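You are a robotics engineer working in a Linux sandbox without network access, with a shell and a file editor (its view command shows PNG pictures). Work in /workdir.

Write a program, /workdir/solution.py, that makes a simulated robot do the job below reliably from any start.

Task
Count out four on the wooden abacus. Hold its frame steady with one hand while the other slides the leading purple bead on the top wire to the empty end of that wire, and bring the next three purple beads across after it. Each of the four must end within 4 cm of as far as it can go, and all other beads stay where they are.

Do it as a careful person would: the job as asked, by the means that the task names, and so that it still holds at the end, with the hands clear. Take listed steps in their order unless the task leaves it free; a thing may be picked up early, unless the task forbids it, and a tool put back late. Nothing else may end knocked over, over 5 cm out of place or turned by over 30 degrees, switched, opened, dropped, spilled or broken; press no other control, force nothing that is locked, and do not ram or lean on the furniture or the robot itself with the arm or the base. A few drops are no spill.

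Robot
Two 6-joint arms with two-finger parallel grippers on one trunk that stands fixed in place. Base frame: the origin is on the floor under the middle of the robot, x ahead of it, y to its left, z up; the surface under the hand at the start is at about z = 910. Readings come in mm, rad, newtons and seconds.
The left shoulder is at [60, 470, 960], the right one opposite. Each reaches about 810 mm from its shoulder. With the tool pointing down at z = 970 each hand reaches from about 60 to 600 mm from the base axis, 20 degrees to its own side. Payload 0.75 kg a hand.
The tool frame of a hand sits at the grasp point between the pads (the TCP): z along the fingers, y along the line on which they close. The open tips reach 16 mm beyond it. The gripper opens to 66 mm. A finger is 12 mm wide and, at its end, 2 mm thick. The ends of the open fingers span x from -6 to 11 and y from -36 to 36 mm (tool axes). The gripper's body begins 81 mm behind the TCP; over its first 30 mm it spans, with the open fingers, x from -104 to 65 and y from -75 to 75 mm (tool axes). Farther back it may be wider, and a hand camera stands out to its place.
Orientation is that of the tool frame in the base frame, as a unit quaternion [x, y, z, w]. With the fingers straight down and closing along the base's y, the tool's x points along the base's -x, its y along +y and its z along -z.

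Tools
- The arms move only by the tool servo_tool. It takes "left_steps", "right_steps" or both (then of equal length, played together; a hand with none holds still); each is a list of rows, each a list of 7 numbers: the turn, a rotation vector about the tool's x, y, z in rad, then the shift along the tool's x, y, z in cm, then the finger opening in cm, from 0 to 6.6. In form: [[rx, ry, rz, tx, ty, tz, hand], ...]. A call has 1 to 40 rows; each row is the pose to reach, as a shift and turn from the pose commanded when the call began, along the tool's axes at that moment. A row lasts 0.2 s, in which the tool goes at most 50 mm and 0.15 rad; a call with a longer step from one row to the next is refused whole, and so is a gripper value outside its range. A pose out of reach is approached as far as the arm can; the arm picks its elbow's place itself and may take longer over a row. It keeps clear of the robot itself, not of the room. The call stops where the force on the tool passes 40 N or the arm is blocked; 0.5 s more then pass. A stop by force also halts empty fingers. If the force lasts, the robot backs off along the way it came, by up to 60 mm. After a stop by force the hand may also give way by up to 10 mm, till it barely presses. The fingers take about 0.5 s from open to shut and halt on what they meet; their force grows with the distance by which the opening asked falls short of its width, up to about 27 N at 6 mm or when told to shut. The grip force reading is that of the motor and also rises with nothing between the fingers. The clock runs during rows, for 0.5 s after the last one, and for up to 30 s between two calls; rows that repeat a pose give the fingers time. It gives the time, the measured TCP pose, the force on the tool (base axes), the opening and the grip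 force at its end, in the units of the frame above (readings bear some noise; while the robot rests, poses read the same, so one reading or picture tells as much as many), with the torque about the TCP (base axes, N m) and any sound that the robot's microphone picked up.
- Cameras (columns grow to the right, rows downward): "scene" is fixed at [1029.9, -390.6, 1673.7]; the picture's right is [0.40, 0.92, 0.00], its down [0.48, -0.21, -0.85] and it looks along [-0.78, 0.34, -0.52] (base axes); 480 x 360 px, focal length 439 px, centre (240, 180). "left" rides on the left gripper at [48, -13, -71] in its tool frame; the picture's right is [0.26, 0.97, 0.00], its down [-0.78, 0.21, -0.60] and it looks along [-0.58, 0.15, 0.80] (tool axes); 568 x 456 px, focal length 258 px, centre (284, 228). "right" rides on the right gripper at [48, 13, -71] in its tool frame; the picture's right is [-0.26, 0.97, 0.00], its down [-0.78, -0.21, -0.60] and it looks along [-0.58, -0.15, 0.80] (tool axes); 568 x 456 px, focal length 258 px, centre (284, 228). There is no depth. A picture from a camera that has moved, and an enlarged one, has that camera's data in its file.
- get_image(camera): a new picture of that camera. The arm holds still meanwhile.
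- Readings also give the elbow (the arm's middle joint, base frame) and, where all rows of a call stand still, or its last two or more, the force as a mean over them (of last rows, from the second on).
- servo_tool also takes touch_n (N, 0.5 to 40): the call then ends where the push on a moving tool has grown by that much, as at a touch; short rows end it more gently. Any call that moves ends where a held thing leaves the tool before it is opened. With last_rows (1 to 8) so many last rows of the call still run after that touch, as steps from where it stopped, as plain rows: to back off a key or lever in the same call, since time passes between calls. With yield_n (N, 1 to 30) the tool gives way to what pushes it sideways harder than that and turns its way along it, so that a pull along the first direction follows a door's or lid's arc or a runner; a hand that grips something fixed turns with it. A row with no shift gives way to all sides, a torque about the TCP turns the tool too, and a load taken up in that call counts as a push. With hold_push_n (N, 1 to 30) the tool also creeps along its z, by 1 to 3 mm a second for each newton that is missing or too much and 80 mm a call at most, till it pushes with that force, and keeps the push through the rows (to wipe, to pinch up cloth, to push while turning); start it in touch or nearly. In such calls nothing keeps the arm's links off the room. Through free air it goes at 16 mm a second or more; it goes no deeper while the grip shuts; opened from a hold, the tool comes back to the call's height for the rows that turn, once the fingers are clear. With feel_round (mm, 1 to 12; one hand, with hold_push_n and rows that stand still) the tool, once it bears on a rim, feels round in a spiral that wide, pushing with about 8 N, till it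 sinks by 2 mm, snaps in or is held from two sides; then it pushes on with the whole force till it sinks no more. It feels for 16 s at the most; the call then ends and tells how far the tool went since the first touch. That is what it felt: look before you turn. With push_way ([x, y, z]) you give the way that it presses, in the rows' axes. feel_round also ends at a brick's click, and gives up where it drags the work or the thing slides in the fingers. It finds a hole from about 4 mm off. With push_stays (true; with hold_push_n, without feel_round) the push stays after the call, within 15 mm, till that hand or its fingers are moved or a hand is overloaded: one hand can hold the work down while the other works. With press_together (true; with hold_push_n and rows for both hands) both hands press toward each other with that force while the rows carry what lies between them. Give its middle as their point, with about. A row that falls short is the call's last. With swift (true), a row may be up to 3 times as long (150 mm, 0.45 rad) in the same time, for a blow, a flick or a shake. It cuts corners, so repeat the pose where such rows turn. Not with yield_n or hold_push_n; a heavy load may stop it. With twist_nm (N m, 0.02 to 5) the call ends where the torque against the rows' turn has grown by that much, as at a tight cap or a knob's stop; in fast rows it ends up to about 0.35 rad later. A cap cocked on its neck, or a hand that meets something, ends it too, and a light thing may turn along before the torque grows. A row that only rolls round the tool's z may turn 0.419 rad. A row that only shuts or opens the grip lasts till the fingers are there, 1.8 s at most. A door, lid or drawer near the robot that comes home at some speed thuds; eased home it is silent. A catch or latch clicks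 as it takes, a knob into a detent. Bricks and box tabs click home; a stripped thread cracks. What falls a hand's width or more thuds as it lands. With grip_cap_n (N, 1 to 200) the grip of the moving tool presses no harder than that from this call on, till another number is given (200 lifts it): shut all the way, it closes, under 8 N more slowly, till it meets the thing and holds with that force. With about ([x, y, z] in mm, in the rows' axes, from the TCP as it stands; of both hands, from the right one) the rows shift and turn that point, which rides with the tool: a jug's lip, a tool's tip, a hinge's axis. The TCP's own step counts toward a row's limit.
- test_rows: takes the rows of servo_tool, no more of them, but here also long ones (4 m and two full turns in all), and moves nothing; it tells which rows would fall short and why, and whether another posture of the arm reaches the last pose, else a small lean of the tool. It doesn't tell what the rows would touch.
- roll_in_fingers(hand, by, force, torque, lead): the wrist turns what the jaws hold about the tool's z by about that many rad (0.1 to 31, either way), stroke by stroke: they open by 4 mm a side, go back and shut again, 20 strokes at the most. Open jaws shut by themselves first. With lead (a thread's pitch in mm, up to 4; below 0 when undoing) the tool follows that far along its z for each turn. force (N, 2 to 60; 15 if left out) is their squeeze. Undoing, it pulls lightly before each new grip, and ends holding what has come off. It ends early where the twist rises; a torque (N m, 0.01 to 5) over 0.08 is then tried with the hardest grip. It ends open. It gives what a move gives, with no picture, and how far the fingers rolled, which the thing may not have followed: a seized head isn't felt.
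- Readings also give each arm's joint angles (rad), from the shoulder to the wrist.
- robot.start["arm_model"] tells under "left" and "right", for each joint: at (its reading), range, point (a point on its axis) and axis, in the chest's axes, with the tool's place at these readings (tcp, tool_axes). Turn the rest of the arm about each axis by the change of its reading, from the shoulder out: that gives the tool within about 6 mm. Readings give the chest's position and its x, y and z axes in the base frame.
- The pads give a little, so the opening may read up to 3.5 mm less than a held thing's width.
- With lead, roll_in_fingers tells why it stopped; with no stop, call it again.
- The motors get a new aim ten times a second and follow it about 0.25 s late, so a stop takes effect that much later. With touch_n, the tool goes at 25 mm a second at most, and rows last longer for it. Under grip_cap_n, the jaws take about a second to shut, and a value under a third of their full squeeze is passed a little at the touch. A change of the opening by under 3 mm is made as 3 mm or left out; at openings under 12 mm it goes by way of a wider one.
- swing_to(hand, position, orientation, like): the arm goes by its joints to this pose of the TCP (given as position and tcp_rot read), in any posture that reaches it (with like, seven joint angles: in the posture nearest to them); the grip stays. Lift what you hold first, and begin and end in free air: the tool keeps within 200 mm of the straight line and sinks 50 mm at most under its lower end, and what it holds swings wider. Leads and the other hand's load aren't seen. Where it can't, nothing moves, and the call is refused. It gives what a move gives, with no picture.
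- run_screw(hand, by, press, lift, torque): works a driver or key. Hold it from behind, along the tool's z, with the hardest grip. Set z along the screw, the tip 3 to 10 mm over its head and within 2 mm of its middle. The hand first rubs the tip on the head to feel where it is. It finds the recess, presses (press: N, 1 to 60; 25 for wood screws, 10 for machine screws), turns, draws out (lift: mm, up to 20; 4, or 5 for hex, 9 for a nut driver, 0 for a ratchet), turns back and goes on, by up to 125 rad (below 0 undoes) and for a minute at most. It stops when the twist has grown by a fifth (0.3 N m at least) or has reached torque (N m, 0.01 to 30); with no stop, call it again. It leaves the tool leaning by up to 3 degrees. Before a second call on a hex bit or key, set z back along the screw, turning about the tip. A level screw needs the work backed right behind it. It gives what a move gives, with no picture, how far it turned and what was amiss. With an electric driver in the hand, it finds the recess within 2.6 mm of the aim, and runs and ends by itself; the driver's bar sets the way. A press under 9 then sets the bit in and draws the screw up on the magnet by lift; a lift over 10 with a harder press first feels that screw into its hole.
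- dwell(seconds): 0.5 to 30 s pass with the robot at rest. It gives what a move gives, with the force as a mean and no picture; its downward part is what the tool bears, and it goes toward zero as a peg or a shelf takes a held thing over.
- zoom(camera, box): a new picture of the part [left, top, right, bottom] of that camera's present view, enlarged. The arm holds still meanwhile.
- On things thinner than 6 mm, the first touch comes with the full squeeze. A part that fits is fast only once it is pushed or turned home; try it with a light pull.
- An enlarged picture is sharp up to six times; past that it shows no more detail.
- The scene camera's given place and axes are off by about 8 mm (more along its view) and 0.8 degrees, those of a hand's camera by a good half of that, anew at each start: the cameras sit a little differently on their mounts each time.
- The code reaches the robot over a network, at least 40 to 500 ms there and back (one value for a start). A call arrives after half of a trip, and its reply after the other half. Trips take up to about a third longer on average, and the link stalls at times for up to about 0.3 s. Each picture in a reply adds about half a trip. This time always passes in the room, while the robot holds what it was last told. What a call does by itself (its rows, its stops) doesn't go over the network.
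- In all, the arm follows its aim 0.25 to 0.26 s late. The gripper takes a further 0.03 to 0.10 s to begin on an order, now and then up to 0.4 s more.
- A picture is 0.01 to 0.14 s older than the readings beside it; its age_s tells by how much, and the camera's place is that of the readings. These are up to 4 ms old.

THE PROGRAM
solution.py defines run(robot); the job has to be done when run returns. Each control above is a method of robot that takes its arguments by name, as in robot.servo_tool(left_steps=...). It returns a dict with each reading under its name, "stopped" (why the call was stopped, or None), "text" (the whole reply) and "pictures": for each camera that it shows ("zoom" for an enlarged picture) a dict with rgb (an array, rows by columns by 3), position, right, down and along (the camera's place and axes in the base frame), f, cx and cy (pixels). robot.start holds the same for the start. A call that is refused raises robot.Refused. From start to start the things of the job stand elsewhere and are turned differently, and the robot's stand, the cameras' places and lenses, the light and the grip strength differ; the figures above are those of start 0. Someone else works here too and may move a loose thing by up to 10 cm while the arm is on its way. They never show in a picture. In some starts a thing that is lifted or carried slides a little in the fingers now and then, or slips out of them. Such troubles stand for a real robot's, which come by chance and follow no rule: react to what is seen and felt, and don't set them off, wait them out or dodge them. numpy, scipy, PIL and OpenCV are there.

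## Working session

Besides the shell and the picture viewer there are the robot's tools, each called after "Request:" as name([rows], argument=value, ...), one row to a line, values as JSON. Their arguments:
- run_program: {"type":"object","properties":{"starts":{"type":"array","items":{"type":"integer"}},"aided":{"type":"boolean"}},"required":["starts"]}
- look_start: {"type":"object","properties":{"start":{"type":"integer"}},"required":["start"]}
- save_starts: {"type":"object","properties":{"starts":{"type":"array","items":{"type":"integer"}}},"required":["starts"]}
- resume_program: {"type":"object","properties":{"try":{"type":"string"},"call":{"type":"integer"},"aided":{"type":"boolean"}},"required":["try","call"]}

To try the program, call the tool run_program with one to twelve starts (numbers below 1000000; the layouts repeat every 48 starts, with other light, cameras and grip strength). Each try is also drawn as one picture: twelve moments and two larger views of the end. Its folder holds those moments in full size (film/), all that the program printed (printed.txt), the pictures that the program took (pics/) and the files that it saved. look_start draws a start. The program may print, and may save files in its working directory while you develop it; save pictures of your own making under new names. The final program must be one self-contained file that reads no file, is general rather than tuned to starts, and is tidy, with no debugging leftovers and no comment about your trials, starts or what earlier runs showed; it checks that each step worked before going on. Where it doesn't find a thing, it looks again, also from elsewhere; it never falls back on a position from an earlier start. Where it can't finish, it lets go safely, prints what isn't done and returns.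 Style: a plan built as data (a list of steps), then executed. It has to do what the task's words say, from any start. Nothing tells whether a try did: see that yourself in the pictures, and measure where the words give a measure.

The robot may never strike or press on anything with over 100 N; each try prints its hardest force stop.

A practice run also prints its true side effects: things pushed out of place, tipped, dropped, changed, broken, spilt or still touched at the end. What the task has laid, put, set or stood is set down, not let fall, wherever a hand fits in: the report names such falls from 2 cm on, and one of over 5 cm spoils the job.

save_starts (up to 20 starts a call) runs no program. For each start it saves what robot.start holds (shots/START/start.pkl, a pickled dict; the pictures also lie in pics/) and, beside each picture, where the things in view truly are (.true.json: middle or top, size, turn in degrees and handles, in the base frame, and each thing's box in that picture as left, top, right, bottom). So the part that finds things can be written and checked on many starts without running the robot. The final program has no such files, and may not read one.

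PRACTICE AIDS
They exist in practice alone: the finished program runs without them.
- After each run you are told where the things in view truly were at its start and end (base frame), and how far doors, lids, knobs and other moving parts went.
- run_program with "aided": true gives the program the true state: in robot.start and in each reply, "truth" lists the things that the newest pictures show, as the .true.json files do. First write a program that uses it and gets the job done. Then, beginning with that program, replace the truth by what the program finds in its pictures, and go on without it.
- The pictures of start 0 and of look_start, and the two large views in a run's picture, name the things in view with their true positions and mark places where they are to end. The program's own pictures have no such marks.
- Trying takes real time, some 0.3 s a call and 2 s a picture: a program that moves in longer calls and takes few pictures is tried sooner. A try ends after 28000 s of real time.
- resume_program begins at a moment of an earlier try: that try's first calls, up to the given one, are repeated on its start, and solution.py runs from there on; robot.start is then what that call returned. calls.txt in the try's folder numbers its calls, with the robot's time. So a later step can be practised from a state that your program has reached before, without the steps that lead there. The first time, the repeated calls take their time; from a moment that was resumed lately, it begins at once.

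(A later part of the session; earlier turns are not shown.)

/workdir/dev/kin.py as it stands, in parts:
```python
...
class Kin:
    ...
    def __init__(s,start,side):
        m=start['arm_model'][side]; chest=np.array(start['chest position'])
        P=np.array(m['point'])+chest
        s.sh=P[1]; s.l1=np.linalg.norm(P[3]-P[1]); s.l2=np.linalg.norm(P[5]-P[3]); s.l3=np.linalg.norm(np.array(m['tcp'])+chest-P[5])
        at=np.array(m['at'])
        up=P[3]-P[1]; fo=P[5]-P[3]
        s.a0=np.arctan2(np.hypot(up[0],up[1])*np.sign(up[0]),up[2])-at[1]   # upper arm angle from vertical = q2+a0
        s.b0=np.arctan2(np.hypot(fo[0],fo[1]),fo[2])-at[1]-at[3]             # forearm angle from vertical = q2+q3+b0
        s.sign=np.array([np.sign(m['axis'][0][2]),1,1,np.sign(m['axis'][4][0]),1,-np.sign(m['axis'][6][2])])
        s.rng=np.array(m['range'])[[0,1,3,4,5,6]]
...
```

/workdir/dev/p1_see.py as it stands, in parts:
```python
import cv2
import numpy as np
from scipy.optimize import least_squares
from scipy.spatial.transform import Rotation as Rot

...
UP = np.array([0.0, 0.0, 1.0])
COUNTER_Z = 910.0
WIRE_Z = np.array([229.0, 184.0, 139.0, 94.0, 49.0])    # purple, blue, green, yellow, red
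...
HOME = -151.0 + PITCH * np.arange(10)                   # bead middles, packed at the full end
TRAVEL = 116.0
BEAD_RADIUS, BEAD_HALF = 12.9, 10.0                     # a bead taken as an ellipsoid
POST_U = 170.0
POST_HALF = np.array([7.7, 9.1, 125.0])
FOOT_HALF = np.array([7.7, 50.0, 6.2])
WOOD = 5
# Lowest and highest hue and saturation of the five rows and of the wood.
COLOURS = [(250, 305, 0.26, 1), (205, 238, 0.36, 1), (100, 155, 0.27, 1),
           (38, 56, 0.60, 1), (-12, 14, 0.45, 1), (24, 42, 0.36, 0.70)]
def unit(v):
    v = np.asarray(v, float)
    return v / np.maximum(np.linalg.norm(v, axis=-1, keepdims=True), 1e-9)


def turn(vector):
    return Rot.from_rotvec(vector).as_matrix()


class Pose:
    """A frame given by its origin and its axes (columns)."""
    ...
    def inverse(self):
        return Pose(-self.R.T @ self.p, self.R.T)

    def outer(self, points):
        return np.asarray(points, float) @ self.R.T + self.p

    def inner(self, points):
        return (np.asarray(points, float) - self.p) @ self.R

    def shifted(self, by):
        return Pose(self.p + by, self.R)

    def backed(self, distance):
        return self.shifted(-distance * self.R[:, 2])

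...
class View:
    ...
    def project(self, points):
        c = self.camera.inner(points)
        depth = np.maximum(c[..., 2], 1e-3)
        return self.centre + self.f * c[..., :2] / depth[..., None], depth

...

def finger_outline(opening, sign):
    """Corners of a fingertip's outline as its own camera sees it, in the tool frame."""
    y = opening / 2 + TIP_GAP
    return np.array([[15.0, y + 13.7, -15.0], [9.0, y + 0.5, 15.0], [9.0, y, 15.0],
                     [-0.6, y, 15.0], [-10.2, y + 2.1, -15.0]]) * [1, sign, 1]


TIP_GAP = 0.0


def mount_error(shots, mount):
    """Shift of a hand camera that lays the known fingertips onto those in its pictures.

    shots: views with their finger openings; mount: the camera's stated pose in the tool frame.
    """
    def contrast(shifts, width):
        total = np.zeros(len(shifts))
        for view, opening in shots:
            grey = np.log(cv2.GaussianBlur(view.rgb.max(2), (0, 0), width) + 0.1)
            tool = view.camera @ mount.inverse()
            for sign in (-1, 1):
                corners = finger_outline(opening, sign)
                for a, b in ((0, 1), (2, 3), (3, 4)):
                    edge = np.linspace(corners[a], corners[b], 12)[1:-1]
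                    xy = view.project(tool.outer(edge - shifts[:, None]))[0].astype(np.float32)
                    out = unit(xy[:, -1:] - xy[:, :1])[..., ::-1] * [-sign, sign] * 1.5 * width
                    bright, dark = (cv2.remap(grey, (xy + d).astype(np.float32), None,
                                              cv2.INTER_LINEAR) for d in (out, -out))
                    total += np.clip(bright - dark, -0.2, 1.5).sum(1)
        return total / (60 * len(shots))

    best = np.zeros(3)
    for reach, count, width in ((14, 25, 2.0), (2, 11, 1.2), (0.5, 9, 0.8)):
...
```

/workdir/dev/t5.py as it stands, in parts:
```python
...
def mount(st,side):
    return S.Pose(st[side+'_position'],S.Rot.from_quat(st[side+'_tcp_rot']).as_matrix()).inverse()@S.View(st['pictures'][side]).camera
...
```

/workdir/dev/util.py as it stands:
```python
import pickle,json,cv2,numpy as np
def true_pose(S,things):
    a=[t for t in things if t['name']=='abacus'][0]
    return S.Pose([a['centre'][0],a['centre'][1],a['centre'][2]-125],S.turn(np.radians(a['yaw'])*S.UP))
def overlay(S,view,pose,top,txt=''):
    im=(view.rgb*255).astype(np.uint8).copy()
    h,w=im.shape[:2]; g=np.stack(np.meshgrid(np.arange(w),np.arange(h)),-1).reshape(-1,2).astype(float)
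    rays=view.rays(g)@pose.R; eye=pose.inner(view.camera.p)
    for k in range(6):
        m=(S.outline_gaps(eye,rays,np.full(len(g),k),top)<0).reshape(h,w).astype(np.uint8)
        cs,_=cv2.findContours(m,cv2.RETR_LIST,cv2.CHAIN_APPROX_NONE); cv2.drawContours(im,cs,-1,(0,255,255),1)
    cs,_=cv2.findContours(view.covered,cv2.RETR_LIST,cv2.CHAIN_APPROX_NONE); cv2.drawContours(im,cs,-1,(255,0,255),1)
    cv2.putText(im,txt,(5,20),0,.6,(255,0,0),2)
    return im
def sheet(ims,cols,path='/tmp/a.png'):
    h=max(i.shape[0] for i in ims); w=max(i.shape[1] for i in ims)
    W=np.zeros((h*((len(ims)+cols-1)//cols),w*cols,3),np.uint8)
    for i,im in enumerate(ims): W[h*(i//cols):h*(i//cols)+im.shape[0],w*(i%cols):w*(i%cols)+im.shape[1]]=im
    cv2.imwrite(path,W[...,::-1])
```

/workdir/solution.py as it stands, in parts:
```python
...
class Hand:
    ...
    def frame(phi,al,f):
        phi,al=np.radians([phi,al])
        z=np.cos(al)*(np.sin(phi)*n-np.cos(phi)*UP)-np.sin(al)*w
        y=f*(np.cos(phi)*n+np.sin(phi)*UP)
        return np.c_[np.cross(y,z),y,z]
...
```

View /tmp/a.png

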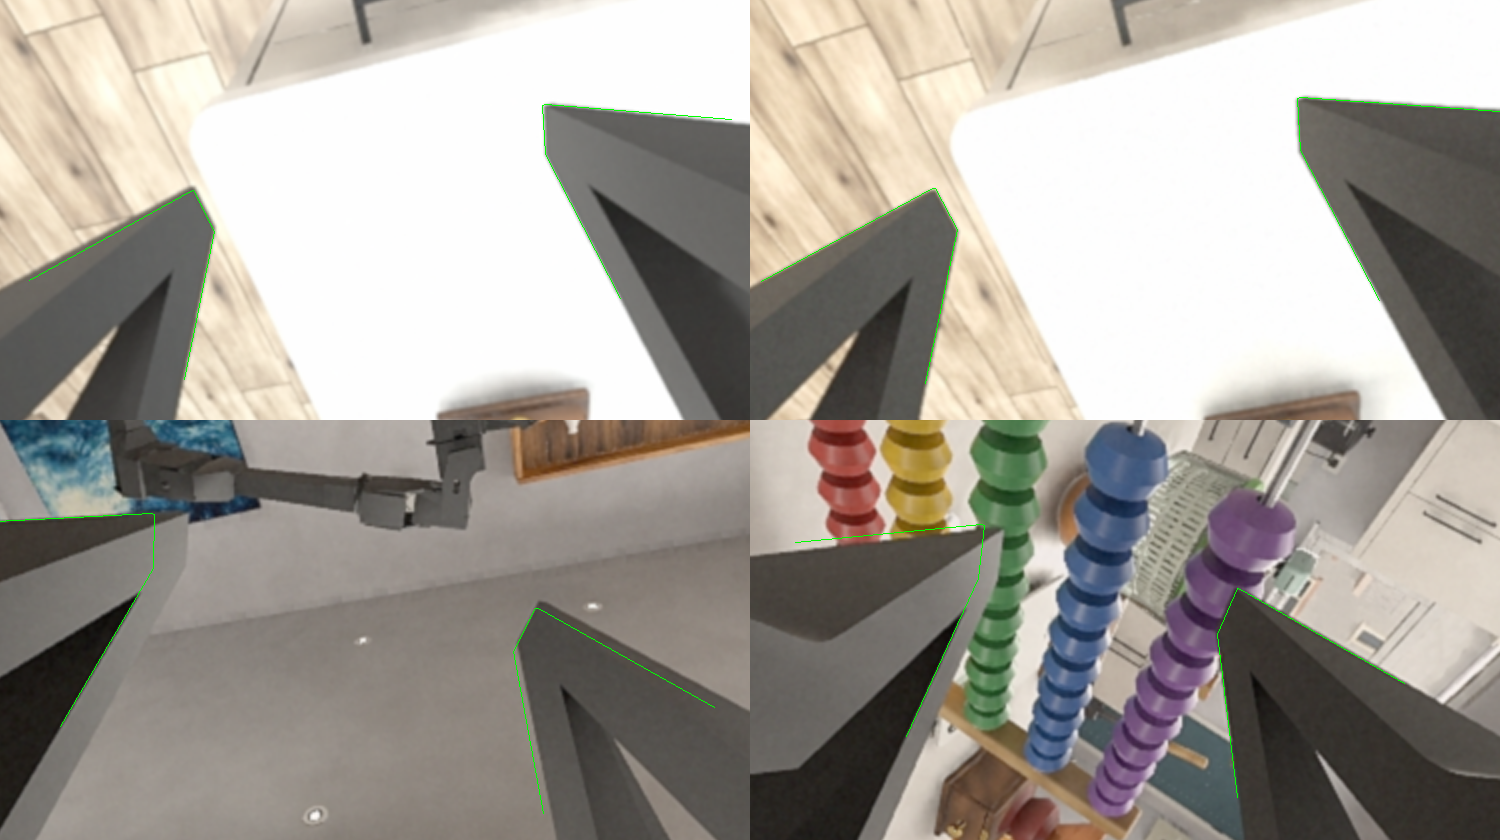

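```bash
cd /workdir/dev; python3 - <<'EOF'
s=open('p1_see.py').read()
s=s[:s.index('def finger_outline')]
s=s.replace("from scipy.optimize import least_squares\n","")
s=s.replace('''WOOD = 5
''','''WOOD = 5
TIP = np.array([4.2, 0.0, 16.0])                        # middle of the fingertips, tool frame
''')
s+='''def finger_outline(opening, sign):
    """Corners of a fingertip's outline as its own camera sees it, in the tool frame."""
    corners = [[10.8, 13.7, -30], [4.8, 0.5, 0], [4.8, 0, 0], [-4.8, 0, 0], [-14.4, 2.1, -30]]
    return (TIP + [0, opening / 2, 0] + np.array(corners)) * [1, sign, 1]


def true_mount(view, mount, opening):
    """The hand camera's pose on its tool, shifted so that the fingertips lie where they show."""
    tool = view.camera @ mount.inverse()

    def contrast(shifts, width):
        total = np.zeros(len(shifts))
        grey = np.log(cv2.GaussianBlur(view.rgb.max(2), (0, 0), width) + 0.1)
        for sign in (-1, 1):
            corners = finger_outline(opening, sign)
            for a, b in ((0, 1), (2, 3), (3, 4)):
                edge = np.linspace(corners[a], corners[b], 12)[1:-1]
                xy = view.project(tool.outer(edge - shifts[:, None]))[0]
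                out = unit(xy[:, -1:] - xy[:, :1])[..., ::-1] * [-sign, sign] * 1.5 * width
                bright, dark = (cv2.remap(grey, (xy + d).astype(np.float32), None, cv2.INTER_LINEAR)
                                for d in (out, -out))
                total += np.clip(bright - dark, -0.2, 1.5).sum(1)
        return total

    best = np.zeros(3)
    for reach, count, width in ((14, 25, 2.0), (2, 11, 1.2), (0.5, 9, 0.8)):
        steps = np.linspace(-reach, reach, count)
        grid = np.stack(np.meshgrid(steps, steps, 1.5 * steps), -1).reshape(-1, 3)
        shifts = best + grid @ mount.R.T
        best = shifts[np.argmax(contrast(shifts, width))]
    return mount.shifted(best)
'''
open('p1_see.py','w').write(s)
EOF
cat > p2_plan.py <<'EOF'


# ---------------------------------------------------------------- the arms and the room they need

def hand_balls(opening):
    """The hand as balls (x, y, z, radius) in the tool frame."""
    balls = []
    for back in (2, 7, 13, 20, 29, 40, 53, 66):
        radius = 1.8 + 0.21 * min(back, 50)
        low, high = -0.6 - 0.34 * min(back, 66), 9.0 + 0.22 * min(back, 66)
        balls += [(x, sign * (opening / 2 + radius + 0.04 * back), TIP[2] - back, radius)
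                  for x in np.linspace(low + 0.7 * radius, high - 0.7 * radius, 3)
                  for sign in (-1, 1)]
    balls += [(x, y, -90, 21) for x in (-14, 12) for y in (-54, -27, 0, 27, 54)]
    balls += [(0, sign * (opening / 2 + 18), -68, 23) for sign in (-1, 1)]
    balls += [(x, y, z, 19) for x, z in ((-94, -109), (-72, -120), (-45, -115)) for y in (-9, 9)]
    balls += [(52, y, -82, 16) for y in (-13, 13)]
    balls += [(0, 0, z, 40) for z in (-125, -160, -200)]
    return np.array(balls)


def abacus_gap(points):
    """Distance of points (abacus frame) from the frame, the wires and every place of a bead."""
    u, v, z = np.moveaxis(points, -1, 0)
    gaps = []
    for half in (POST_HALF, FOOT_HALF):
        out = np.abs(np.stack([np.abs(u) - POST_U, v, z - half[2]], -1)) - half
        gaps.append(np.linalg.norm(out.clip(0), axis=-1) + out.max(-1).clip(None, 0))
    across = np.hypot(v, np.abs(z[..., None] - WIRE_Z).min(-1))
    gaps.append(np.hypot(across, (np.abs(u) - POST_U).clip(0)) - 2)
    gaps.append(np.hypot(across, u - u.clip(HOME[0], HOME[-1])) - BEAD_RADIUS)
    gaps.append(np.hypot(np.hypot(v, z - WIRE_Z[0]), u - u.clip(0, HOME[-1] + TRAVEL)) - BEAD_RADIUS)
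    return np.min(gaps, axis=0)


def ball_gap(a, b):
    return (cdist(a[:, :3], b[:, :3]) - a[:, 3:] - b[:, 3]).min()


class Arm:
    """Kinematics of one arm. Joints: waist, shoulder, elbow, forearm roll, wrist pitch, roll."""
    JOINTS = [0, 1, 3, 4, 5, 6]

    def __init__(self, start, side):
        model = start["arm_model"][side]
        points = np.array(model["point"] + [model["tcp"]]) + start["chest position"]
        self.shoulder = points[1]
        upper, fore, hand = np.diff(points[[1, 3, 5, 7]], axis=0)
        self.upper, self.fore, self.hand = np.linalg.norm([upper, fore, hand], axis=1)
        self.crook = np.arctan2(upper[0], upper[2]) - model["at"][1]
        axes = np.array(model["axis"])
        self.signs = np.sign([axes[0, 2], 1, 1, axes[4, 0], 1, -axes[6, 2]])
        self.limits = np.array(model["range"])[self.JOINTS]
        self.limits[4, 0] = 0.2

    def chain(self, q):
        """Elbow, wrist, tool point and tool axes for rows of joint angles."""
        q = np.atleast_2d(q)
        upper = Rot.from_euler("ZY", np.c_[q[:, 0], q[:, 1] + self.crook])
        fore = Rot.from_euler("ZY", np.c_[q[:, 0], q[:, 1] + q[:, 2]])
        axes = (fore * Rot.from_euler("ZYZ", q[:, 3:])).as_matrix()
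        elbow = self.shoulder + upper.apply(self.upper * UP)
        wrist = elbow + fore.apply(self.fore * UP)
        return elbow, wrist, wrist + self.hand * axes[..., 2], axes

    def pose(self, q):
        _, _, p, R = self.chain(q)
        return Pose(p[0], R[0])

    def solve(self, pose):
        """Joint angles for a pose, and the length by which the arm could still stretch."""
        wrist = pose.p - self.hand * pose.R[:, 2] - self.shoulder
        a, b, far = self.upper, self.fore, np.linalg.norm(wrist)
        d = np.clip(far, 50, a + b - 0.01)
        waist, lean = np.arctan2(wrist[1], wrist[0]), np.arccos(wrist[2] / far)
        shoulder = lean - np.arccos((a * a + d * d - b * b) / (2 * a * d)) - self.crook
        fore = lean + np.arccos((b * b + d * d - a * a) / (2 * b * d))
        M = Rot.from_euler("ZY", [waist, fore]).as_matrix().T @ pose.R
        return np.array([waist, shoulder, fore - shoulder, np.arctan2(M[1, 2], M[0, 2]),
                         np.arccos(np.clip(M[2, 2], -1, 1)), np.arctan2(M[2, 1], -M[2, 0])]), a + b - far

    def joint_room(self, q):
        return np.minimum(q - self.limits[:, 0], self.limits[:, 1] - q).min()

    def balls(self, q, opening):
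        """Balls round the hand and the links, base frame, for rows of joint angles."""
        elbow, wrist, p, R = self.chain(q)
        hand = hand_balls(opening)
        links = np.concatenate([np.linspace(wrist, elbow, 7)[1:],
                                np.linspace(elbow, self.shoulder + 0 * elbow, 6)[1:]]).swapaxes(0, 1)
        middles = np.concatenate([hand[:, :3] @ R.swapaxes(1, 2) + p[:, None], links], axis=1)
        radii = np.r_[hand[:, 3], np.full(links.shape[1], 48.0)]
        return np.concatenate([middles, np.broadcast_to(radii[:, None], (len(p), len(radii), 1))], 2)


BEAD_OPENING, POST_OPENING = 44.0, 52.0
BEAD_DEPTH, POST_DEPTH = 6.0, 5.0       # how far the fingertips pass the middle of what they grip
HOVER, STAND_OFF = 45.0, 110.0          # distances back from a grip
END_U = HOME[-1] + TRAVEL


def grip_pose(point, along, closing, depth):
    """Tool pose that has a point between the fingertips."""
    R = np.c_[np.cross(closing, along), closing, along]
    return Pose(point - R @ (TIP - depth * UP), R)


def bead_grip(style, u):
    """Grip on a purple bead at u. Style: side, slant from upright, lean along the wire, roll."""
    side, slant, lean, roll = style
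    inward = np.array([0, -side * np.sin(slant), -np.cos(slant)])
    closing = roll * np.array([0, -side * np.cos(slant), np.sin(slant)])
    along = np.cos(lean) * inward + np.sin(lean) * np.array([1, 0, 0])
    return grip_pose(np.array([u, 0, WIRE_Z[0]]), along, closing, BEAD_DEPTH)


def post_grip(end, inward, height, dip, roll):
    """Grip on the post at one end, between two wires, coming along a level direction."""
    along = np.cos(dip) * np.array(inward, float) - np.sin(dip) * UP
    return grip_pose(np.array([end * POST_U, 0, height]), along, roll * np.cross(UP, inward), POST_DEPTH)


def reach_merit(arm, abacus, poses, opening):
    """How well an arm takes up some poses (1: amply, below 0: not at all), and its balls there."""
    q, slack = map(np.array, zip(*(arm.solve(abacus @ pose) for pose in poses)))
    merit = min((slack.min() - 4) / 45, (arm.joint_room(q) - 0.08) / 0.3,
                (2.5 - np.ptp(q, axis=0).max()) / 0.5)
    if merit < 0:
        return merit, None
    balls = arm.balls(q, opening).reshape(-1, 4)
    body = balls[balls[:, 3] > 14]
    merit = min(merit, ((abacus_gap(abacus.inner(body[:, :3])) - body[:, 3]).min() - 6) / 24,
                ((body[:, 2] - body[:, 3]).min() - COUNTER_Z - 30) / 60)
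    return merit, balls


def slide_options(arm, abacus):
    side = np.sign(abacus.inner(arm.shoulder)[1])
    options = []
    for slant, lean, roll in product(range(35, 86, 10), range(-35, 36, 5), (-1, 1)):
        style = (side, np.radians(slant), np.radians(lean), roll)
        poses = [bead_grip(style, u) for u in np.linspace(HOME[6], END_U - 6, 7)]
        poses += [poses[k].backed(STAND_OFF) for k in (0, 2, 6)]
        merit, balls = reach_merit(arm, abacus, poses, BEAD_OPENING)
        if merit > 0:
            taste = abs(lean) / 150 + abs(slant - 55) / 200
            options.append((min(merit, 1) - taste, style, balls))
    return sorted(options, key=lambda option: -option[0])


def hold_options(arm, abacus):
    side = np.sign(abacus.inner(arm.shoulder)[1])
    ways = [(-1, [1, 0, 0]), (1, [-1, 0, 0]), (1, [0, -side, 0])]
    options = []
    for (end, inward), height, dip, roll in product(ways, WIRE_Z[:3] - 22.5, range(0, 61, 10), (-1, 1)):
        grip = post_grip(end, inward, height, np.radians(dip), roll)
        merit, balls = reach_merit(arm, abacus, [grip, grip.backed(STAND_OFF)], POST_OPENING)
        if merit > 0:
            taste = abs(dip - 25) / 200 + (WIRE_Z[0] - height) / 600
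            options.append((min(merit, 1) - taste, grip, balls[:len(balls) // 2]))
    return sorted(options, key=lambda option: -option[0])


def choose_grips(arms, abacus):
    """The best of (merit, holding side, its grip, sliding side, its style), or None."""
    plans = []
    for holder, slider in (("left", "right"), ("right", "left")):
        slides = slide_options(arms[slider], abacus)[:8]
        holds = hold_options(arms[holder], abacus) if slides else []
        for (hold_merit, grip, held), (slide_merit, style, swept) in product(holds, slides):
            apart = min((ball_gap(held[held[:, 3] > 9], swept[swept[:, 3] > 9]) - 15) / 50, 1)
            merits = [hold_merit, slide_merit, apart]
            if apart > 0:
                plans.append((min(merits) + 0.2 * sum(merits), holder, grip, slider, style))
    return max(plans, key=lambda plan: plan[0], default=None)
EOF
sed -i 's/^import cv2$/from itertools import product\n\nimport cv2/; s/^from scipy.spatial.transform/from scipy.spatial.distance import cdist\nfrom scipy.spatial.transform/' p1_see.py
cat p1_see.py p2_plan.py > sol.py
cat > t6.py <<'EOF'
import sol as S,time
from util import *
np.set_printoptions(precision=2,suppress=True,linewidth=200)
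for s in range(48):
    st=pickle.load(open(f'../shots/{s}/start.pkl','rb')); T=true_pose(S,json.load(open(f'../shots/{s}/pics/000_scene.true.json'))['things'])
    arms={k:S.Arm(st,k) for k in('left','right')}; t=time.time()
    p=S.choose_grips(arms,T); t=time.time()-t
    if p is None: print(s,None); continue
    m,h,g,sl,style=p
    sk=min(arms[sl].solve(T@S.bead_grip(style,u))[1] for u in(S.HOME[6],S.END_U-6))
    print(s,'%.2f'%m,h[0],np.round(g.outer(S.TIP)),np.round(g.R[:,2],1),'camup' if g.R[2,0]>0 else 'camdn','%.0f'%arms[h].solve(T@g)[1],'|',np.degrees(style[1:3]),'cam->empty' if S.bead_grip(style,0).R[0,0]<0 else 'cam->full','%.0f'%sk,'%.1fs'%t)
EOF
python3 t6.py
```

```text
0 None
1 None
2 None
3 None
4 None
5 None
6 None
7 None
8 None
9 None
10 None
11 None
12 None
13 None
14 None
15 None
16 None
17 None
18 None
19 None
20 None
21 None
22 None
23 None
24 None
25 None
26 None
27 None
28 None
29 None
30 None
31 None
32 None
33 None
34 None
35 None
36 None
37 None
38 None
39 None
40 None
41 None
42 None
43 None
44 None
45 None
46 None
47 None
```

```bash
cd /workdir/dev; cat > t7.py <<'EOF'
import sol as S,time
from util import *
np.set_printoptions(precision=2,suppress=True,linewidth=200)
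s=0
st=pickle.load(open(f'../shots/{s}/start.pkl','rb')); T=true_pose(S,json.load(open(f'../shots/{s}/pics/000_scene.true.json'))['things'])
arms={k:S.Arm(st,k) for k in('left','right')}
for k,a in arms.items():
    print(k,a.upper,a.fore,a.hand,a.crook,a.limits.ravel())
    print(len(S.slide_options(a,T)),len(S.hold_options(a,T)))
a=arms['left']; print(T.inner(a.shoulder))
g=S.bead_grip((1,1,-.3,1),0); print(g.p,g.R,a.solve(T@g), S.reach_merit(a,T,[g],44)[0])
EOF
python3 t7.py
```

```text
left 305.8949329426692 299.97448224807385 199.80585577004487 0.19593222669043184 [-3.05  3.05 -1.82  1.22  0.03  3.11 -3.05  3.05  0.2   2.2  -3.05  3.05]
0 0
right 305.83793093728576 299.9742155586043 199.7043314502718 0.1959552766565106 [-3.05  3.05 -1.82  1.22  0.03  3.11 -3.05  3.05  0.2   2.2  -3.05  3.05]
0 0
[571.87 225.66  50.  ]
[ -1.06   9.08 234.83] [[ 0.96  0.   -0.3 ]
 [-0.25 -0.54 -0.8 ]
 [-0.16  0.84 -0.52]] (array([-1.17,  0.65,  0.63,  0.9 ,  1.35,  0.31]), np.float64(14.156411849446044)) -0.4666666666666667
```

```bash
cd /workdir/dev; python3 - <<'EOF'
s=open('p2_plan.py').read()
s=s.replace("np.linspace(elbow, self.shoulder + 0 * elbow, 6)[1:]]","np.linspace(elbow, self.shoulder + 0 * elbow, 6)[1:4]]")
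open('p2_plan.py','w').write(s)
EOF
cat p1_see.py p2_plan.py > sol.py; python3 t6.py
```

```text
0 1.13 r [-165.    0.  115.] [ 0.9  0.  -0.3] camdn 84 | [ 85. -25.] cam->full 54 0.6s
1 1.29 l [165.   0. 161.] [-1.   0.  -0.2] camdn 246 | [55. 15.] cam->full 46 0.6s
2 1.15 l [165.   0. 115.] [-0.9  0.  -0.3] camdn 220 | [85. 15.] cam->empty 50 0.7s
3 1.19 r [165.   0. 115.] [-0.9  0.  -0.3] camdn 164 | [85. 20.] cam->empty 61 0.8s
4 1.27 r [165.   0. 162.] [-1.  0.  0.] camdn 222 | [55. 10.] cam->full 71 0.6s
5 1.27 l [-165.    0.  205.] [ 0.9  0.  -0.3] camup 260 | [85.  0.] cam->full 44 0.7s
6 1.46 l [-166.    0.  203.] [ 0.8  0.  -0.6] camdn 180 | [55.  0.] cam->full 66 0.6s
7 1.13 r [165.   0. 115.] [-0.9  0.  -0.3] camdn 140 | [85. 15.] cam->empty 47 0.6s
8 1.25 l [165.   0. 115.] [-0.9  0.  -0.3] camdn 150 | [75. 20.] cam->empty 52 0.7s
9 1.01 r [165.   0. 115.] [-0.9  0.  -0.3] camdn 47 | [75. 25.] cam->empty 46 0.6s
10 0.90 l [-165.    0.  205.] [ 0.9  0.  -0.3] camup 196 | [ 85. -15.] cam->full 42 0.7s
11 1.49 r [-165.    0.  205.] [ 0.9  0.  -0.3] camup 111 | [65. -5.] cam->full 52 0.6s
12 1.41 r [-165.    0.  205.] [ 0.9  0.  -0.3] camup 155 | [ 65. -15.] cam->full 50 0.8s
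13 1.35 l [-165.    0.  205.] [ 0.9  0.  -0.3] camup 291 | [85.  0.] cam->full 50 0.7s
14 1.52 r [-165.    0.  205.] [ 0.9  0.  -0.3] camup 284 | [65.  0.] cam->full 54 0.7s
15 1.21 l [-165.    0.  205.] [ 0.9  0.  -0.3] camup 148 | [ 85. -25.] cam->full 61 0.8s
16 1.25 r [165.   0. 115.] [-0.9  0.  -0.3] camdn 127 | [75. 15.] cam->empty 49 0.7s
17 1.29 r [-165.    0.  205.] [ 0.9  0.  -0.3] camup 113 | [ 85. -15.] cam->full 59 0.7s
18 1.36 r [-165.    0.  206.] [ 1.   0.  -0.2] camup 70 | [ 65. -20.] cam->full 52 0.7s
19 1.41 l [-165.    0.  205.] [ 0.9  0.  -0.3] camup 182 | [ 65. -15.] cam->full 52 0.8s
20 1.25 r [165.   0. 115.] [-0.9  0.  -0.3] camdn 186 | [75. 10.] cam->empty 50 0.8s
21 1.24 r [-165.    0.  205.] [ 0.9  0.  -0.3] camup 247 | [ 85. -10.] cam->full 47 0.7s
22 1.29 r [-165.    0.  205.] [ 0.9  0.  -0.3] camup 169 | [ 85. -15.] cam->full 61 0.7s
23 0.99 l [165.   0. 162.] [-1.  0.  0.] camdn 296 | [55. 30.] cam->empty 37 0.7s
24 0.60 l [165.   0. 115.] [-0.9  0.  -0.3] camdn 226 | [85. 10.] cam->empty 34 0.7s
25 0.85 r [165.   0. 115.] [-0.9  0.  -0.3] camdn 219 | [85.  0.] cam->empty 32 0.7s
26 1.30 l [-165.    0.  205.] [ 0.9  0.  -0.3] camup 158 | [ 75. -20.] cam->full 50 0.7s
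27 1.25 r [165.   0. 115.] [-0.9  0.  -0.3] camdn 158 | [75. 10.] cam->empty 50 0.8s
28 0.34 l [165.   0. 115.] [-0.9  0.  -0.3] camdn 91 | [85. 20.] cam->empty 17 0.6s
29 1.47 r [-165.    0.  205.] [ 0.9  0.  -0.3] camup 216 | [75.  0.] cam->full 51 0.6s
30 1.23 l [165.   0. 115.] [-0.9  0.  -0.3] camdn 186 | [75.  5.] cam->empty 46 0.8s
31 1.27 l [-165.    0.  205.] [ 0.9  0.  -0.3] camup 223 | [85. -5.] cam->full 45 0.6s
32 1.31 l [-165.    0.  160.] [ 0.9  0.  -0.3] camup 88 | [ 65. -25.] cam->full 53 0.8s
33 1.21 l [165.   0. 115.] [-0.9  0.  -0.3] camdn 197 | [85. 10.] cam->empty 72 0.9s
34 0.85 l [-165.    0.  206.] [ 1.   0.  -0.2] camup 78 | [ 85. -25.] cam->full 36 0.8s
35 1.08 l [165.   0. 115.] [-0.9  0.  -0.3] camdn 101 | [85. 25.] cam->empty 48 0.9s
36 1.25 l [-165.    0.  205.] [ 0.9  0.  -0.3] camup 178 | [ 85. -15.] cam->full 61 0.8s
37 1.28 r [-165.    0.  160.] [ 0.9  0.  -0.3] camup 235 | [85. 10.] cam->full 53 0.6s
38 0.87 r [165.   0. 115.] [-0.9  0.  -0.3] camdn 109 | [85. 25.] cam->empty 44 0.8s
39 1.47 r [-165.    0.  205.] [ 0.9  0.  -0.3] camup 170 | [ 55. -15.] cam->full 53 0.9s
40 1.31 r [-165.    0.  205.] [ 0.9  0.  -0.3] camup 205 | [85. -5.] cam->full 50 0.8s
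41 1.30 r [-165.    0.  205.] [ 0.9  0.  -0.3] camup 204 | [85. -5.] cam->full 49 0.8s
42 1.47 l [-165.    0.  205.] [ 0.9  0.  -0.3] camup 161 | [ 55. -15.] cam->full 50 0.9s
43 1.39 r [170.  -5. 160.] [ 0.  -0.9 -0.3] camup 100 | [ 65. -10.] cam->full 48 0.6s
44 1.31 r [165.   0. 161.] [-1.   0.  -0.2] camdn 137 | [55. 25.] cam->empty 62 0.8s
45 0.84 l [-165.    0.  206.] [1. 0. 0.] camup 47 | [ 85. -25.] cam->full 47 0.7s
46 1.21 r [-165.    0.  205.] [ 0.9  0.  -0.3] camup 213 | [ 85. -10.] cam->full 45 0.8s
47 1.19 l [165.   0. 115.] [-0.9  0.  -0.3] camdn 178 | [85. 20.] cam->empty 61 0.7s
```

```bash
cd /workdir/dev; python3 - <<'EOF'
s=open('p2_plan.py').read()
s=s.replace("((body[:, 2] - body[:, 3]).min() - COUNTER_Z - 30) / 60)","((body[:, 2] - body[:, 3]).min() - COUNTER_Z - 40) / 85)")
s=s.replace("np.linspace(elbow, self.shoulder + 0 * elbow, 6)[1:4]]","np.linspace(elbow, self.shoulder + 0 * elbow, 6)[1:3]]")
s=s.replace("    body = balls[balls[:, 3] > 14]\n","    body = balls[(balls[:, 3] > 14) & (balls[:, 3] < LINK_RADIUS)]\n")
s=s.replace("np.full(links.shape[1], 48.0)","np.full(links.shape[1], LINK_RADIUS)")
s=s.replace('''def hand_balls(opening):''','''LINK_RADIUS = 48.0


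def hand_balls(opening):''')
s=s.replace("range(0, 61, 10)","range(0, 71, 10)")
s+='''

def free_way(arm, start, goal, abacus, others):
    """Joint rows from start to goal that keep the most room to the abacus and the other arm."""
    random = np.random.default_rng(0)
    vias = [(start + goal) / 2]
    for _ in range(40):
        via = start + (goal - start) * random.uniform(0, 1, 6)
        via[1:3] += random.uniform([-0.8, -0.4], [0.1, 0.5])
        vias.append(np.clip(via, arm.limits[:, 0] + 0.15, arm.limits[:, 1] - 0.15))
    ways = []
    for via in vias:
        t = np.linspace(0, 1, 25)[:, None]
        way = (1 - t) ** 2 * start + 2 * t * (1 - t) * via + t ** 2 * goal
        balls = arm.balls(way, 66.0)
        balls = balls[:, (balls[0, :, 3] > 14) | (np.arange(balls.shape[1]) < 6)]
        rooms = np.array([(abacus_gap(abacus.inner(balls[..., :3])) - balls[..., 3]).min(1),
                          [ball_gap(step, others) for step in balls],
                          np.where(balls[..., 0] > 250, balls[..., 2] - balls[..., 3], np.inf).min(1)
                          - COUNTER_Z - 60]).min(0)
        length = np.linalg.norm(np.diff(balls[:, 0, :3], axis=0), axis=1).sum()
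        stretch = (way[:, 2] - arm.crook).min()
        cost = np.mean((130 - rooms).clip(0) ** 2) / 100 + length / 150 + 200 * max(0.3 - stretch, 0)
        ways.append((cost, rooms.min(), way))
    return min(ways, key=lambda way: way[0])[1:]
'''
open('p2_plan.py','w').write(s)
EOF
cat > rec.py <<'EOF'


import pickle, traceback
_run = run
class _Rec:
    def __init__(s, robot): s._r = robot; s.start = robot.start; s.Refused = robot.Refused; s.log = [("start", {}, robot.start)]
    def __getattr__(s, name):
        def call(**k):
            r = getattr(s._r, name)(**k); s.log.append((name, k, r)); return r
        return call
def run(robot):
    rec = _Rec(robot)
    try: _run(rec)
    finally: pickle.dump((rec.log, globals().get("NOTES")), open("log.pkl", "wb"))
EOF
cat > exp1.py <<'EOF'

NOTES=[]
class Hand:
    def __init__(s,robot,side):
        s.robot=robot; s.side=side; s.arm=Arm(robot.start,side); s.op=66
        s.cmd=Pose(robot.start[side+'_position'],Rot.from_quat(robot.start[side+'_tcp_rot']).as_matrix())
    def rows(s,poses,tag='',op=None):
        if op is not None: s.op=op
        for i in range(0,len(poses),40):
            part=poses[i:i+40]; inv=s.cmd.inverse()
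            rows=[[*Rot.from_matrix((inv@p).R).as_rotvec(),*((inv@p).p/10),s.op/10] for p in part]
            r=s.robot.servo_tool(**{s.side+'_steps':[[float(x) for x in w] for w in rows]})
            s.cmd=part[-1]
            NOTES.append((tag,s.side,s.cmd.p,s.cmd.R,len(s.robot.log)-1))
            if r['stopped'] or 'short' in r['text']: print(tag,r['stopped'],r['text'][-300:])
    def line(s,g,step=10,tag='',op=None):
        rv=Rot.from_matrix(s.cmd.R.T@g.R).as_rotvec()
        n=int(max(np.linalg.norm(g.p-s.cmd.p)/step,np.linalg.norm(rv)/0.1))+1
        s.rows([Pose(s.cmd.p+(g.p-s.cmd.p)*t,s.cmd.R@turn(rv*t)) for t in np.linspace(0,1,n+1)[1:]],tag,op)
    def way(s,w,tag):
        out=[]
        for a,b in zip(w,w[1:]):
            A,B=s.arm.pose(a),s.arm.pose(b); n=int(max(np.linalg.norm(A.p-B.p)/35,Rot.from_matrix(A.R.T@B.R).magnitude()/.13))+1
            out+=[s.arm.pose(a+(b-a)*t) for t in np.linspace(0,1,n+1)[1:]]
        s.rows(out,tag)
    def pic(s,tag):
        s.robot.get_image(camera=s.side); NOTES.append((tag,s.side,s.cmd.p,s.cmd.R,len(s.robot.log)-1))
def run(robot):
    a=[t for t in robot.start['truth'] if t['name']=='abacus'][0]
    A=Pose([a['centre'][0],a['centre'][1],910],turn(np.radians(a['yaw'])*UP))
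    H={k:Hand(robot,k) for k in('left','right')}
    m,h,grip,sl,style=choose_grips({k:H[k].arm for k in H},A); print(m,h,grip.p,np.degrees(style))
    h,sl=H[h],H[sl]
    def go(x,y,g):
        room,w=free_way(x.arm,x.arm.solve(x.cmd)[0],x.arm.solve(g)[0],A,y.arm.balls(y.arm.solve(y.cmd)[0],66)[0]); print('room',room); x.way(w,'way'); x.pic('far')
    go(h,sl,A@grip.backed(160))
    for d in (110,60,30,33,38,48,60,110):
        h.line(A@grip.backed(d),tag='hold%d'%d); h.pic('hold%d'%d)
    for k in range(3): h.rows([h.cmd]*20,'wait')
    G=lambda u,d,z=0:A@bead_grip(style,u).backed(d).shifted(z*UP)
    go(sl,h,G(33,160))
    sl.line(G(33,110),tag='s110',op=44); sl.pic('s110')
    sl.line(G(33,50),tag='s50'); sl.pic('s50')
    for u in (36,40,46,55,75,105,140,136,130,120,80,33,-28):
        sl.line(G(u,50),tag='u%d'%u)
        if u in (55,105,140,120,33,-28): sl.pic('u%d'%u)
    for z in (5,10,20,30,25,20,10,0):
        sl.line(G(-28,50,z),tag='z%d'%z)
        if z in (30,0): sl.pic('z%d'%z)
    for k in range(3): sl.rows([sl.cmd]*20,'wait')
    sl.pic('waited')
    sl.line(G(33,110),tag='s110'); sl.pic('s110')
    robot.get_image(camera='scene')
EOF
cat p1_see.py p2_plan.py exp1.py rec.py > ../solution.py
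```

```text
(no output)
```

Request:
run_program(starts=[0,9,14], aided=true)

```text
start 0: the program ran to its end; ended at 83 s after 63 calls; force stops 0; side effects: none; picture: runs/008_start0/film.png
truly, at the start (base frame, mm): abacus middle [443.0, -11.0, 1035.0], turned 107.0 degrees; purple bead ten middle [433.0, 21.0, 1139.0], slid to 0.0 (shut 0.0, open 116.0); purple bead nine middle [439.0, 1.0, 1139.0], slid to 0.0 (shut 0.0, open 116.0); purple bead eight middle [445.0, -18.0, 1139.0], slid to 0.0 (shut 0.0, open 116.0); purple bead seven middle [451.0, -38.0, 1139.0], slid to 0.0 (shut 0.0, open 116.0); purple bead one middle [488.0, -155.0, 1139.0], slid to 0.0 (shut 0.0, open 116.0); blue bead one middle [488.0, -155.0, 1094.0], slid to 0.0 (shut 0.0, open 116.0); purple bead two middle [482.0, -136.0, 1139.0], slid to 0.0 (shut 0.0, open 116.0); green bead one middle [488.0, -155.0, 1049.0], slid to 0.0 (shut 0.0, open 116.0); blue bead two middle [482.0, -136.0, 1094.0], slid to 0.0 (shut 0.0, open 116.0); purple bead three middle [476.0, -116.0, 1139.0], slid to 0.0 (shut 0.0, open 116.0); green bead two middle [482.0, -136.0, 1049.0], slid to 0.0 (shut 0.0, open 116.0); yellow bead one middle [488.0, -155.0, 1004.0], slid to 0.0 (shut 0.0, open 116.0); blue bead three middle [476.0, -116.0, 1094.0], slid to 0.0 (shut 0.0, open 116.0); green bead three middle [476.0, -116.0, 1049.0], slid to 0.0 (shut 0.0, open 116.0); purple bead four middle [470.0, -96.0, 1139.0], slid to 0.0 (shut 0.0, open 116.0)
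truly, at the end (base frame, mm): abacus middle [443.0, -11.0, 1035.0], turned 107.0 degrees; purple bead ten middle [433.0, 21.0, 1139.0], slid to 0.0 (shut 0.0, open 116.0); purple bead nine middle [439.0, 1.0, 1139.0], slid to 0.0 (shut 0.0, open 116.0); purple bead eight middle [445.0, -18.0, 1139.0], slid to 0.0 (shut 0.0, open 116.0); purple bead seven middle [451.0, -38.0, 1139.0], slid to 0.0 (shut 0.0, open 116.0); blue bead ten middle [433.0, 21.0, 1094.0], slid to 0.0 (shut 0.0, open 116.0); blue bead nine middle [439.0, 1.0, 1094.0], slid to 0.0 (shut 0.0, open 116.0); green bead ten middle [433.0, 21.0, 1049.0], slid to 0.0 (shut 0.0, open 116.0); blue bead eight middle [445.0, -18.0, 1094.0], slid to 0.0 (shut 0.0, open 116.0); green bead nine middle [439.0, 1.0, 1049.0], slid to 0.0 (shut 0.0, open 116.0); purple bead one middle [488.0, -155.0, 1139.0], slid to 0.0 (shut 0.0, open 116.0); blue bead one middle [488.0, -155.0, 1094.0], slid to 0.0 (shut 0.0, open 116.0); blue bead seven middle [451.0, -38.0, 1094.0], slid to 0.0 (shut 0.0, open 116.0); green bead eight middle [445.0, -18.0, 1049.0], slid to 0.0 (shut 0.0, open 116.0); yellow bead ten middle [433.0, 21.0, 1004.0], slid to 0.0 (shut 0.0, open 116.0); purple bead six middle [458.0, -57.0, 1139.0], slid to 0.0 (shut 0.0, open 116.0)
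truly, parts that move: purple bead ten slides from 0 (shut) to 116 (open) mm: 0 at the start, 0 to 0 on the way, 0 at the end; purple bead nine slides from 0 (shut) to 116 (open) mm: 0 at the start, 0 to 0 on the way, 0 at the end; purple bead eight slides from 0 (shut) to 116 (open) mm: 0 at the start, 0 to 0 on the way, 0 at the end; purple bead seven slides from 0 (shut) to 116 (open) mm: 0 at the start, 0 to 0 on the way, 0 at the end; purple bead one slides from 0 (shut) to 116 (open) mm: 0 at the start, 0 to 0 on the way, 0 at the end; blue bead one slides from 0 (shut) to 116 (open) mm: 0 at the start, 0 to 0 on the way, 0 at the end; purple bead two slides from 0 (shut) to 116 (open) mm: 0 at the start, 0 to 0 on the way, 0 at the end; green bead one slides from 0 (shut) to 116 (open) mm: 0 at the start, 0 to 0 on the way, 0 at the end
1.160089092764411 right [-181.56220763    0.          204.27393739] [ 57.29577951  85.         -25.          57.29577951]
room 79.41336840094164
room 107.94069487852936

start 9: the program ran to its end; ended at 86 s after 63 calls; force stops 0; side effects: none; picture: runs/008_start9/film.png
truly, at the start (base frame, mm): abacus middle [487.0, 117.0, 1035.0], turned -80.0 degrees; purple bead ten middle [493.0, 84.0, 1139.0], slid to 0.0 (shut 0.0, open 116.0); purple bead nine middle [489.0, 104.0, 1139.0], slid to 0.0 (shut 0.0, open 116.0); purple bead eight middle [486.0, 124.0, 1139.0], slid to 0.0 (shut 0.0, open 116.0); purple bead seven middle [482.0, 145.0, 1139.0], slid to 0.0 (shut 0.0, open 116.0); purple bead one middle [462.0, 266.0, 1139.0], slid to 0.0 (shut 0.0, open 116.0); blue bead one middle [462.0, 266.0, 1094.0], slid to 0.0 (shut 0.0, open 116.0); purple bead two middle [465.0, 246.0, 1139.0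], slid to 0.0 (shut 0.0, open 116.0); green bead one middle [462.0, 266.0, 1049.0], slid to 0.0 (shut 0.0, open 116.0); blue bead two middle [465.0, 246.0, 1094.0], slid to 0.0 (shut 0.0, open 116.0); purple bead three middle [469.0, 225.0, 1139.0], slid to 0.0 (shut 0.0, open 116.0); green bead two middle [465.0, 246.0, 1049.0], slid to 0.0 (shut 0.0, open 116.0); yellow bead one middle [462.0, 266.0, 1004.0], slid to 0.0 (shut 0.0, open 116.0); blue bead three middle [469.0, 225.0, 1094.0], slid to 0.0 (shut 0.0, open 116.0); green bead three middle [469.0, 225.0, 1049.0], slid to 0.0 (shut 0.0, open 116.0); purple bead four middle [472.0, 205.0, 1139.0], slid to 0.0 (shut 0.0, open 116.0)
truly, at the end (base frame, mm): abacus middle [487.0, 117.0, 1035.0], turned -80.0 degrees; purple bead ten middle [493.0, 84.0, 1139.0], slid to 0.0 (shut 0.0, open 116.0); purple bead nine middle [489.0, 104.0, 1139.0], slid to 0.0 (shut 0.0, open 116.0); purple bead eight middle [486.0, 124.0, 1139.0], slid to 0.0 (shut 0.0, open 116.0); purple bead seven middle [482.0, 145.0, 1139.0], slid to 0.0 (shut 0.0, open 116.0); purple bead six middle [479.0, 165.0, 1139.0], slid to 0.0 (shut 0.0, open 116.0); purple bead five middle [476.0, 185.0, 1139.0], slid to 0.0 (shut 0.0, open 116.0); blue bead eight middle [486.0, 124.0, 1094.0], slid to 0.0 (shut 0.0, open 116.0); blue bead nine middle [489.0, 104.0, 1094.0], slid to 0.0 (shut 0.0, open 116.0); blue bead seven middle [482.0, 145.0, 1094.0], slid to 0.0 (shut 0.0, open 116.0); blue bead ten middle [493.0, 84.0, 1094.0], slid to 0.0 (shut 0.0, open 116.0); blue bead six middle [479.0, 165.0, 1094.0], slid to 0.0 (shut 0.0, open 116.0); purple bead four middle [472.0, 205.0, 1139.0], slid to 0.0 (shut 0.0, open 116.0); blue bead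 five middle [476.0, 185.0, 1094.0], slid to 0.0 (shut 0.0, open 116.0); purple bead three middle [469.0, 225.0, 1139.0], slid to 0.0 (shut 0.0, open 116.0); blue bead four middle [472.0, 205.0, 1094.0], slid to 0.0 (shut 0.0, open 116.0)
truly, parts that move: purple bead ten slides from 0 (shut) to 116 (open) mm: 0 at the start, 0 to 0 on the way, 0 at the end; purple bead nine slides from 0 (shut) to 116 (open) mm: 0 at the start, 0 to 0 on the way, 0 at the end; purple bead eight slides from 0 (shut) to 116 (open) mm: 0 at the start, 0 to 0 on the way, 0 at the end; purple bead seven slides from 0 (shut) to 116 (open) mm: 0 at the start, 0 to 0 on the way, 0 at the end; purple bead one slides from 0 (shut) to 116 (open) mm: 0 at the start, 0 to 0 on the way, 0 at the end; blue bead one slides from 0 (shut) to 116 (open) mm: 0 at the start, 0 to 0 on the way, 0 at the end; purple bead two slides from 0 (shut) to 116 (open) mm: 0 at the start, 0 to 0 on the way, 0 at the end; green bead one slides from 0 (shut) to 116 (open) mm: 0 at the start, 0 to 0 on the way, 0 at the end
1.0749603345645156 right [180.10356294   0.         167.54632252] [-57.29577951  75.          25.          57.29577951]
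room 82.35917835574969
room 129.09327426203862

start 14: the program ran to its end; ended at 82 s after 63 calls; force stops 0; side effects: none; picture: runs/008_start14/film.png
truly, at the start (base frame, mm): abacus middle [401.0, -26.0, 1035.0], turned 69.0 degrees; purple bead ten middle [413.0, 5.0, 1139.0], slid to 0.0 (shut 0.0, open 116.0); purple bead nine middle [406.0, -14.0, 1139.0], slid to 0.0 (shut 0.0, open 116.0); purple bead eight middle [398.0, -33.0, 1139.0], slid to 0.0 (shut 0.0, open 116.0); purple bead seven middle [391.0, -52.0, 1139.0], slid to 0.0 (shut 0.0, open 116.0); purple bead one middle [346.0, -166.0, 1139.0], slid to 0.0 (shut 0.0, open 116.0); blue bead one middle [346.0, -166.0, 1094.0], slid to 0.0 (shut 0.0, open 116.0); green bead one middle [346.0, -166.0, 1049.0], slid to 0.0 (shut 0.0, open 116.0); purple bead two middle [353.0, -147.0, 1139.0], slid to 0.0 (shut 0.0, open 116.0); blue bead two middle [353.0, -147.0, 1094.0], slid to 0.0 (shut 0.0, open 116.0); yellow bead one middle [346.0, -166.0, 1004.0], slid to 0.0 (shut 0.0, open 116.0); green bead two middle [353.0, -147.0, 1049.0], slid to 0.0 (shut 0.0, open 116.0); purple bead three middle [361.0, -128.0, 1139.0], slid to 0.0 (shut 0.0, open 116.0); blue bead three middle [361.0, -128.0, 1094.0], slid to 0.0 (shut 0.0, open 116.0); yellow bead two middle [353.0, -147.0, 1004.0], slid to 0.0 (shut 0.0, open 116.0); green bead three middle [361.0, -128.0, 1049.0], slid to 0.0 (shut 0.0, open 116.0)
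truly, at the end (base frame, mm): abacus middle [401.0, -26.0, 1035.0], turned 69.0 degrees; purple bead ten middle [413.0, 5.0, 1139.0], slid to 0.0 (shut 0.0, open 116.0); purple bead nine middle [406.0, -14.0, 1139.0], slid to 0.0 (shut 0.0, open 116.0); purple bead eight middle [398.0, -33.0, 1139.0], slid to 0.0 (shut 0.0, open 116.0); purple bead seven middle [391.0, -52.0, 1139.0], slid to 0.0 (shut 0.0, open 116.0); purple bead six middle [383.0, -71.0, 1139.0], slid to 0.0 (shut 0.0, open 116.0); blue bead nine middle [406.0, -14.0, 1094.0], slid to 0.0 (shut 0.0, open 116.0); blue bead ten middle [413.0, 5.0, 1094.0], slid to 0.0 (shut 0.0, open 116.0); blue bead eight middle [398.0, -33.0, 1094.0], slid to 0.0 (shut 0.0, open 116.0); purple bead one middle [346.0, -166.0, 1139.0], slid to 0.0 (shut 0.0, open 116.0); purple bead five middle [376.0, -90.0, 1139.0], slid to 0.0 (shut 0.0, open 116.0); blue bead seven middle [391.0, -52.0, 1094.0], slid to 0.0 (shut 0.0, open 116.0); blue bead one middle [346.0, -166.0, 1094.0], slid to 0.0 (shut 0.0, open 116.0); blue bead six middle [383.0, -71.0, 1094.0], slid to 0.0 (shut 0.0, open 116.0); purple bead four middle [368.0, -109.0, 1139.0], slid to 0.0 (shut 0.0, open 116.0); purple bead two middle [353.0, -147.0, 1139.0], slid to 0.0 (shut 0.0, open 116.0)
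truly, parts that move: purple bead ten slides from 0 (shut) to 116 (open) mm: 0 at the start, 0 to 0 on the way, 0 at the end; purple bead nine slides from 0 (shut) to 116 (open) mm: 0 at the start, 0 to 0 on the way, 0 at the end; purple bead eight slides from 0 (shut) to 116 (open) mm: 0 at the start, 0 to 0 on the way, 0 at the end; purple bead seven slides from 0 (shut) to 116 (open) mm: 0 at the start, 0 to 0 on the way, 0 at the end; purple bead one slides from 0 (shut) to 116 (open) mm: 0 at the start, 0 to 0 on the way, 0 at the end; blue bead one slides from 0 (shut) to 116 (open) mm: 0 at the start, 0 to 0 on the way, 0 at the end; green bead one slides from 0 (shut) to 116 (open) mm: 0 at the start, 0 to 0 on the way, 0 at the end; purple bead two slides from 0 (shut) to 116 (open) mm: 0 at the start, 0 to 0 on the way, 0 at the end
1.5150000000000001 right [-181.77310343    0.          206.31551257] [57.29577951 65.          0.         57.29577951]
room 137.72374103254356
room 144.82402145750862
```

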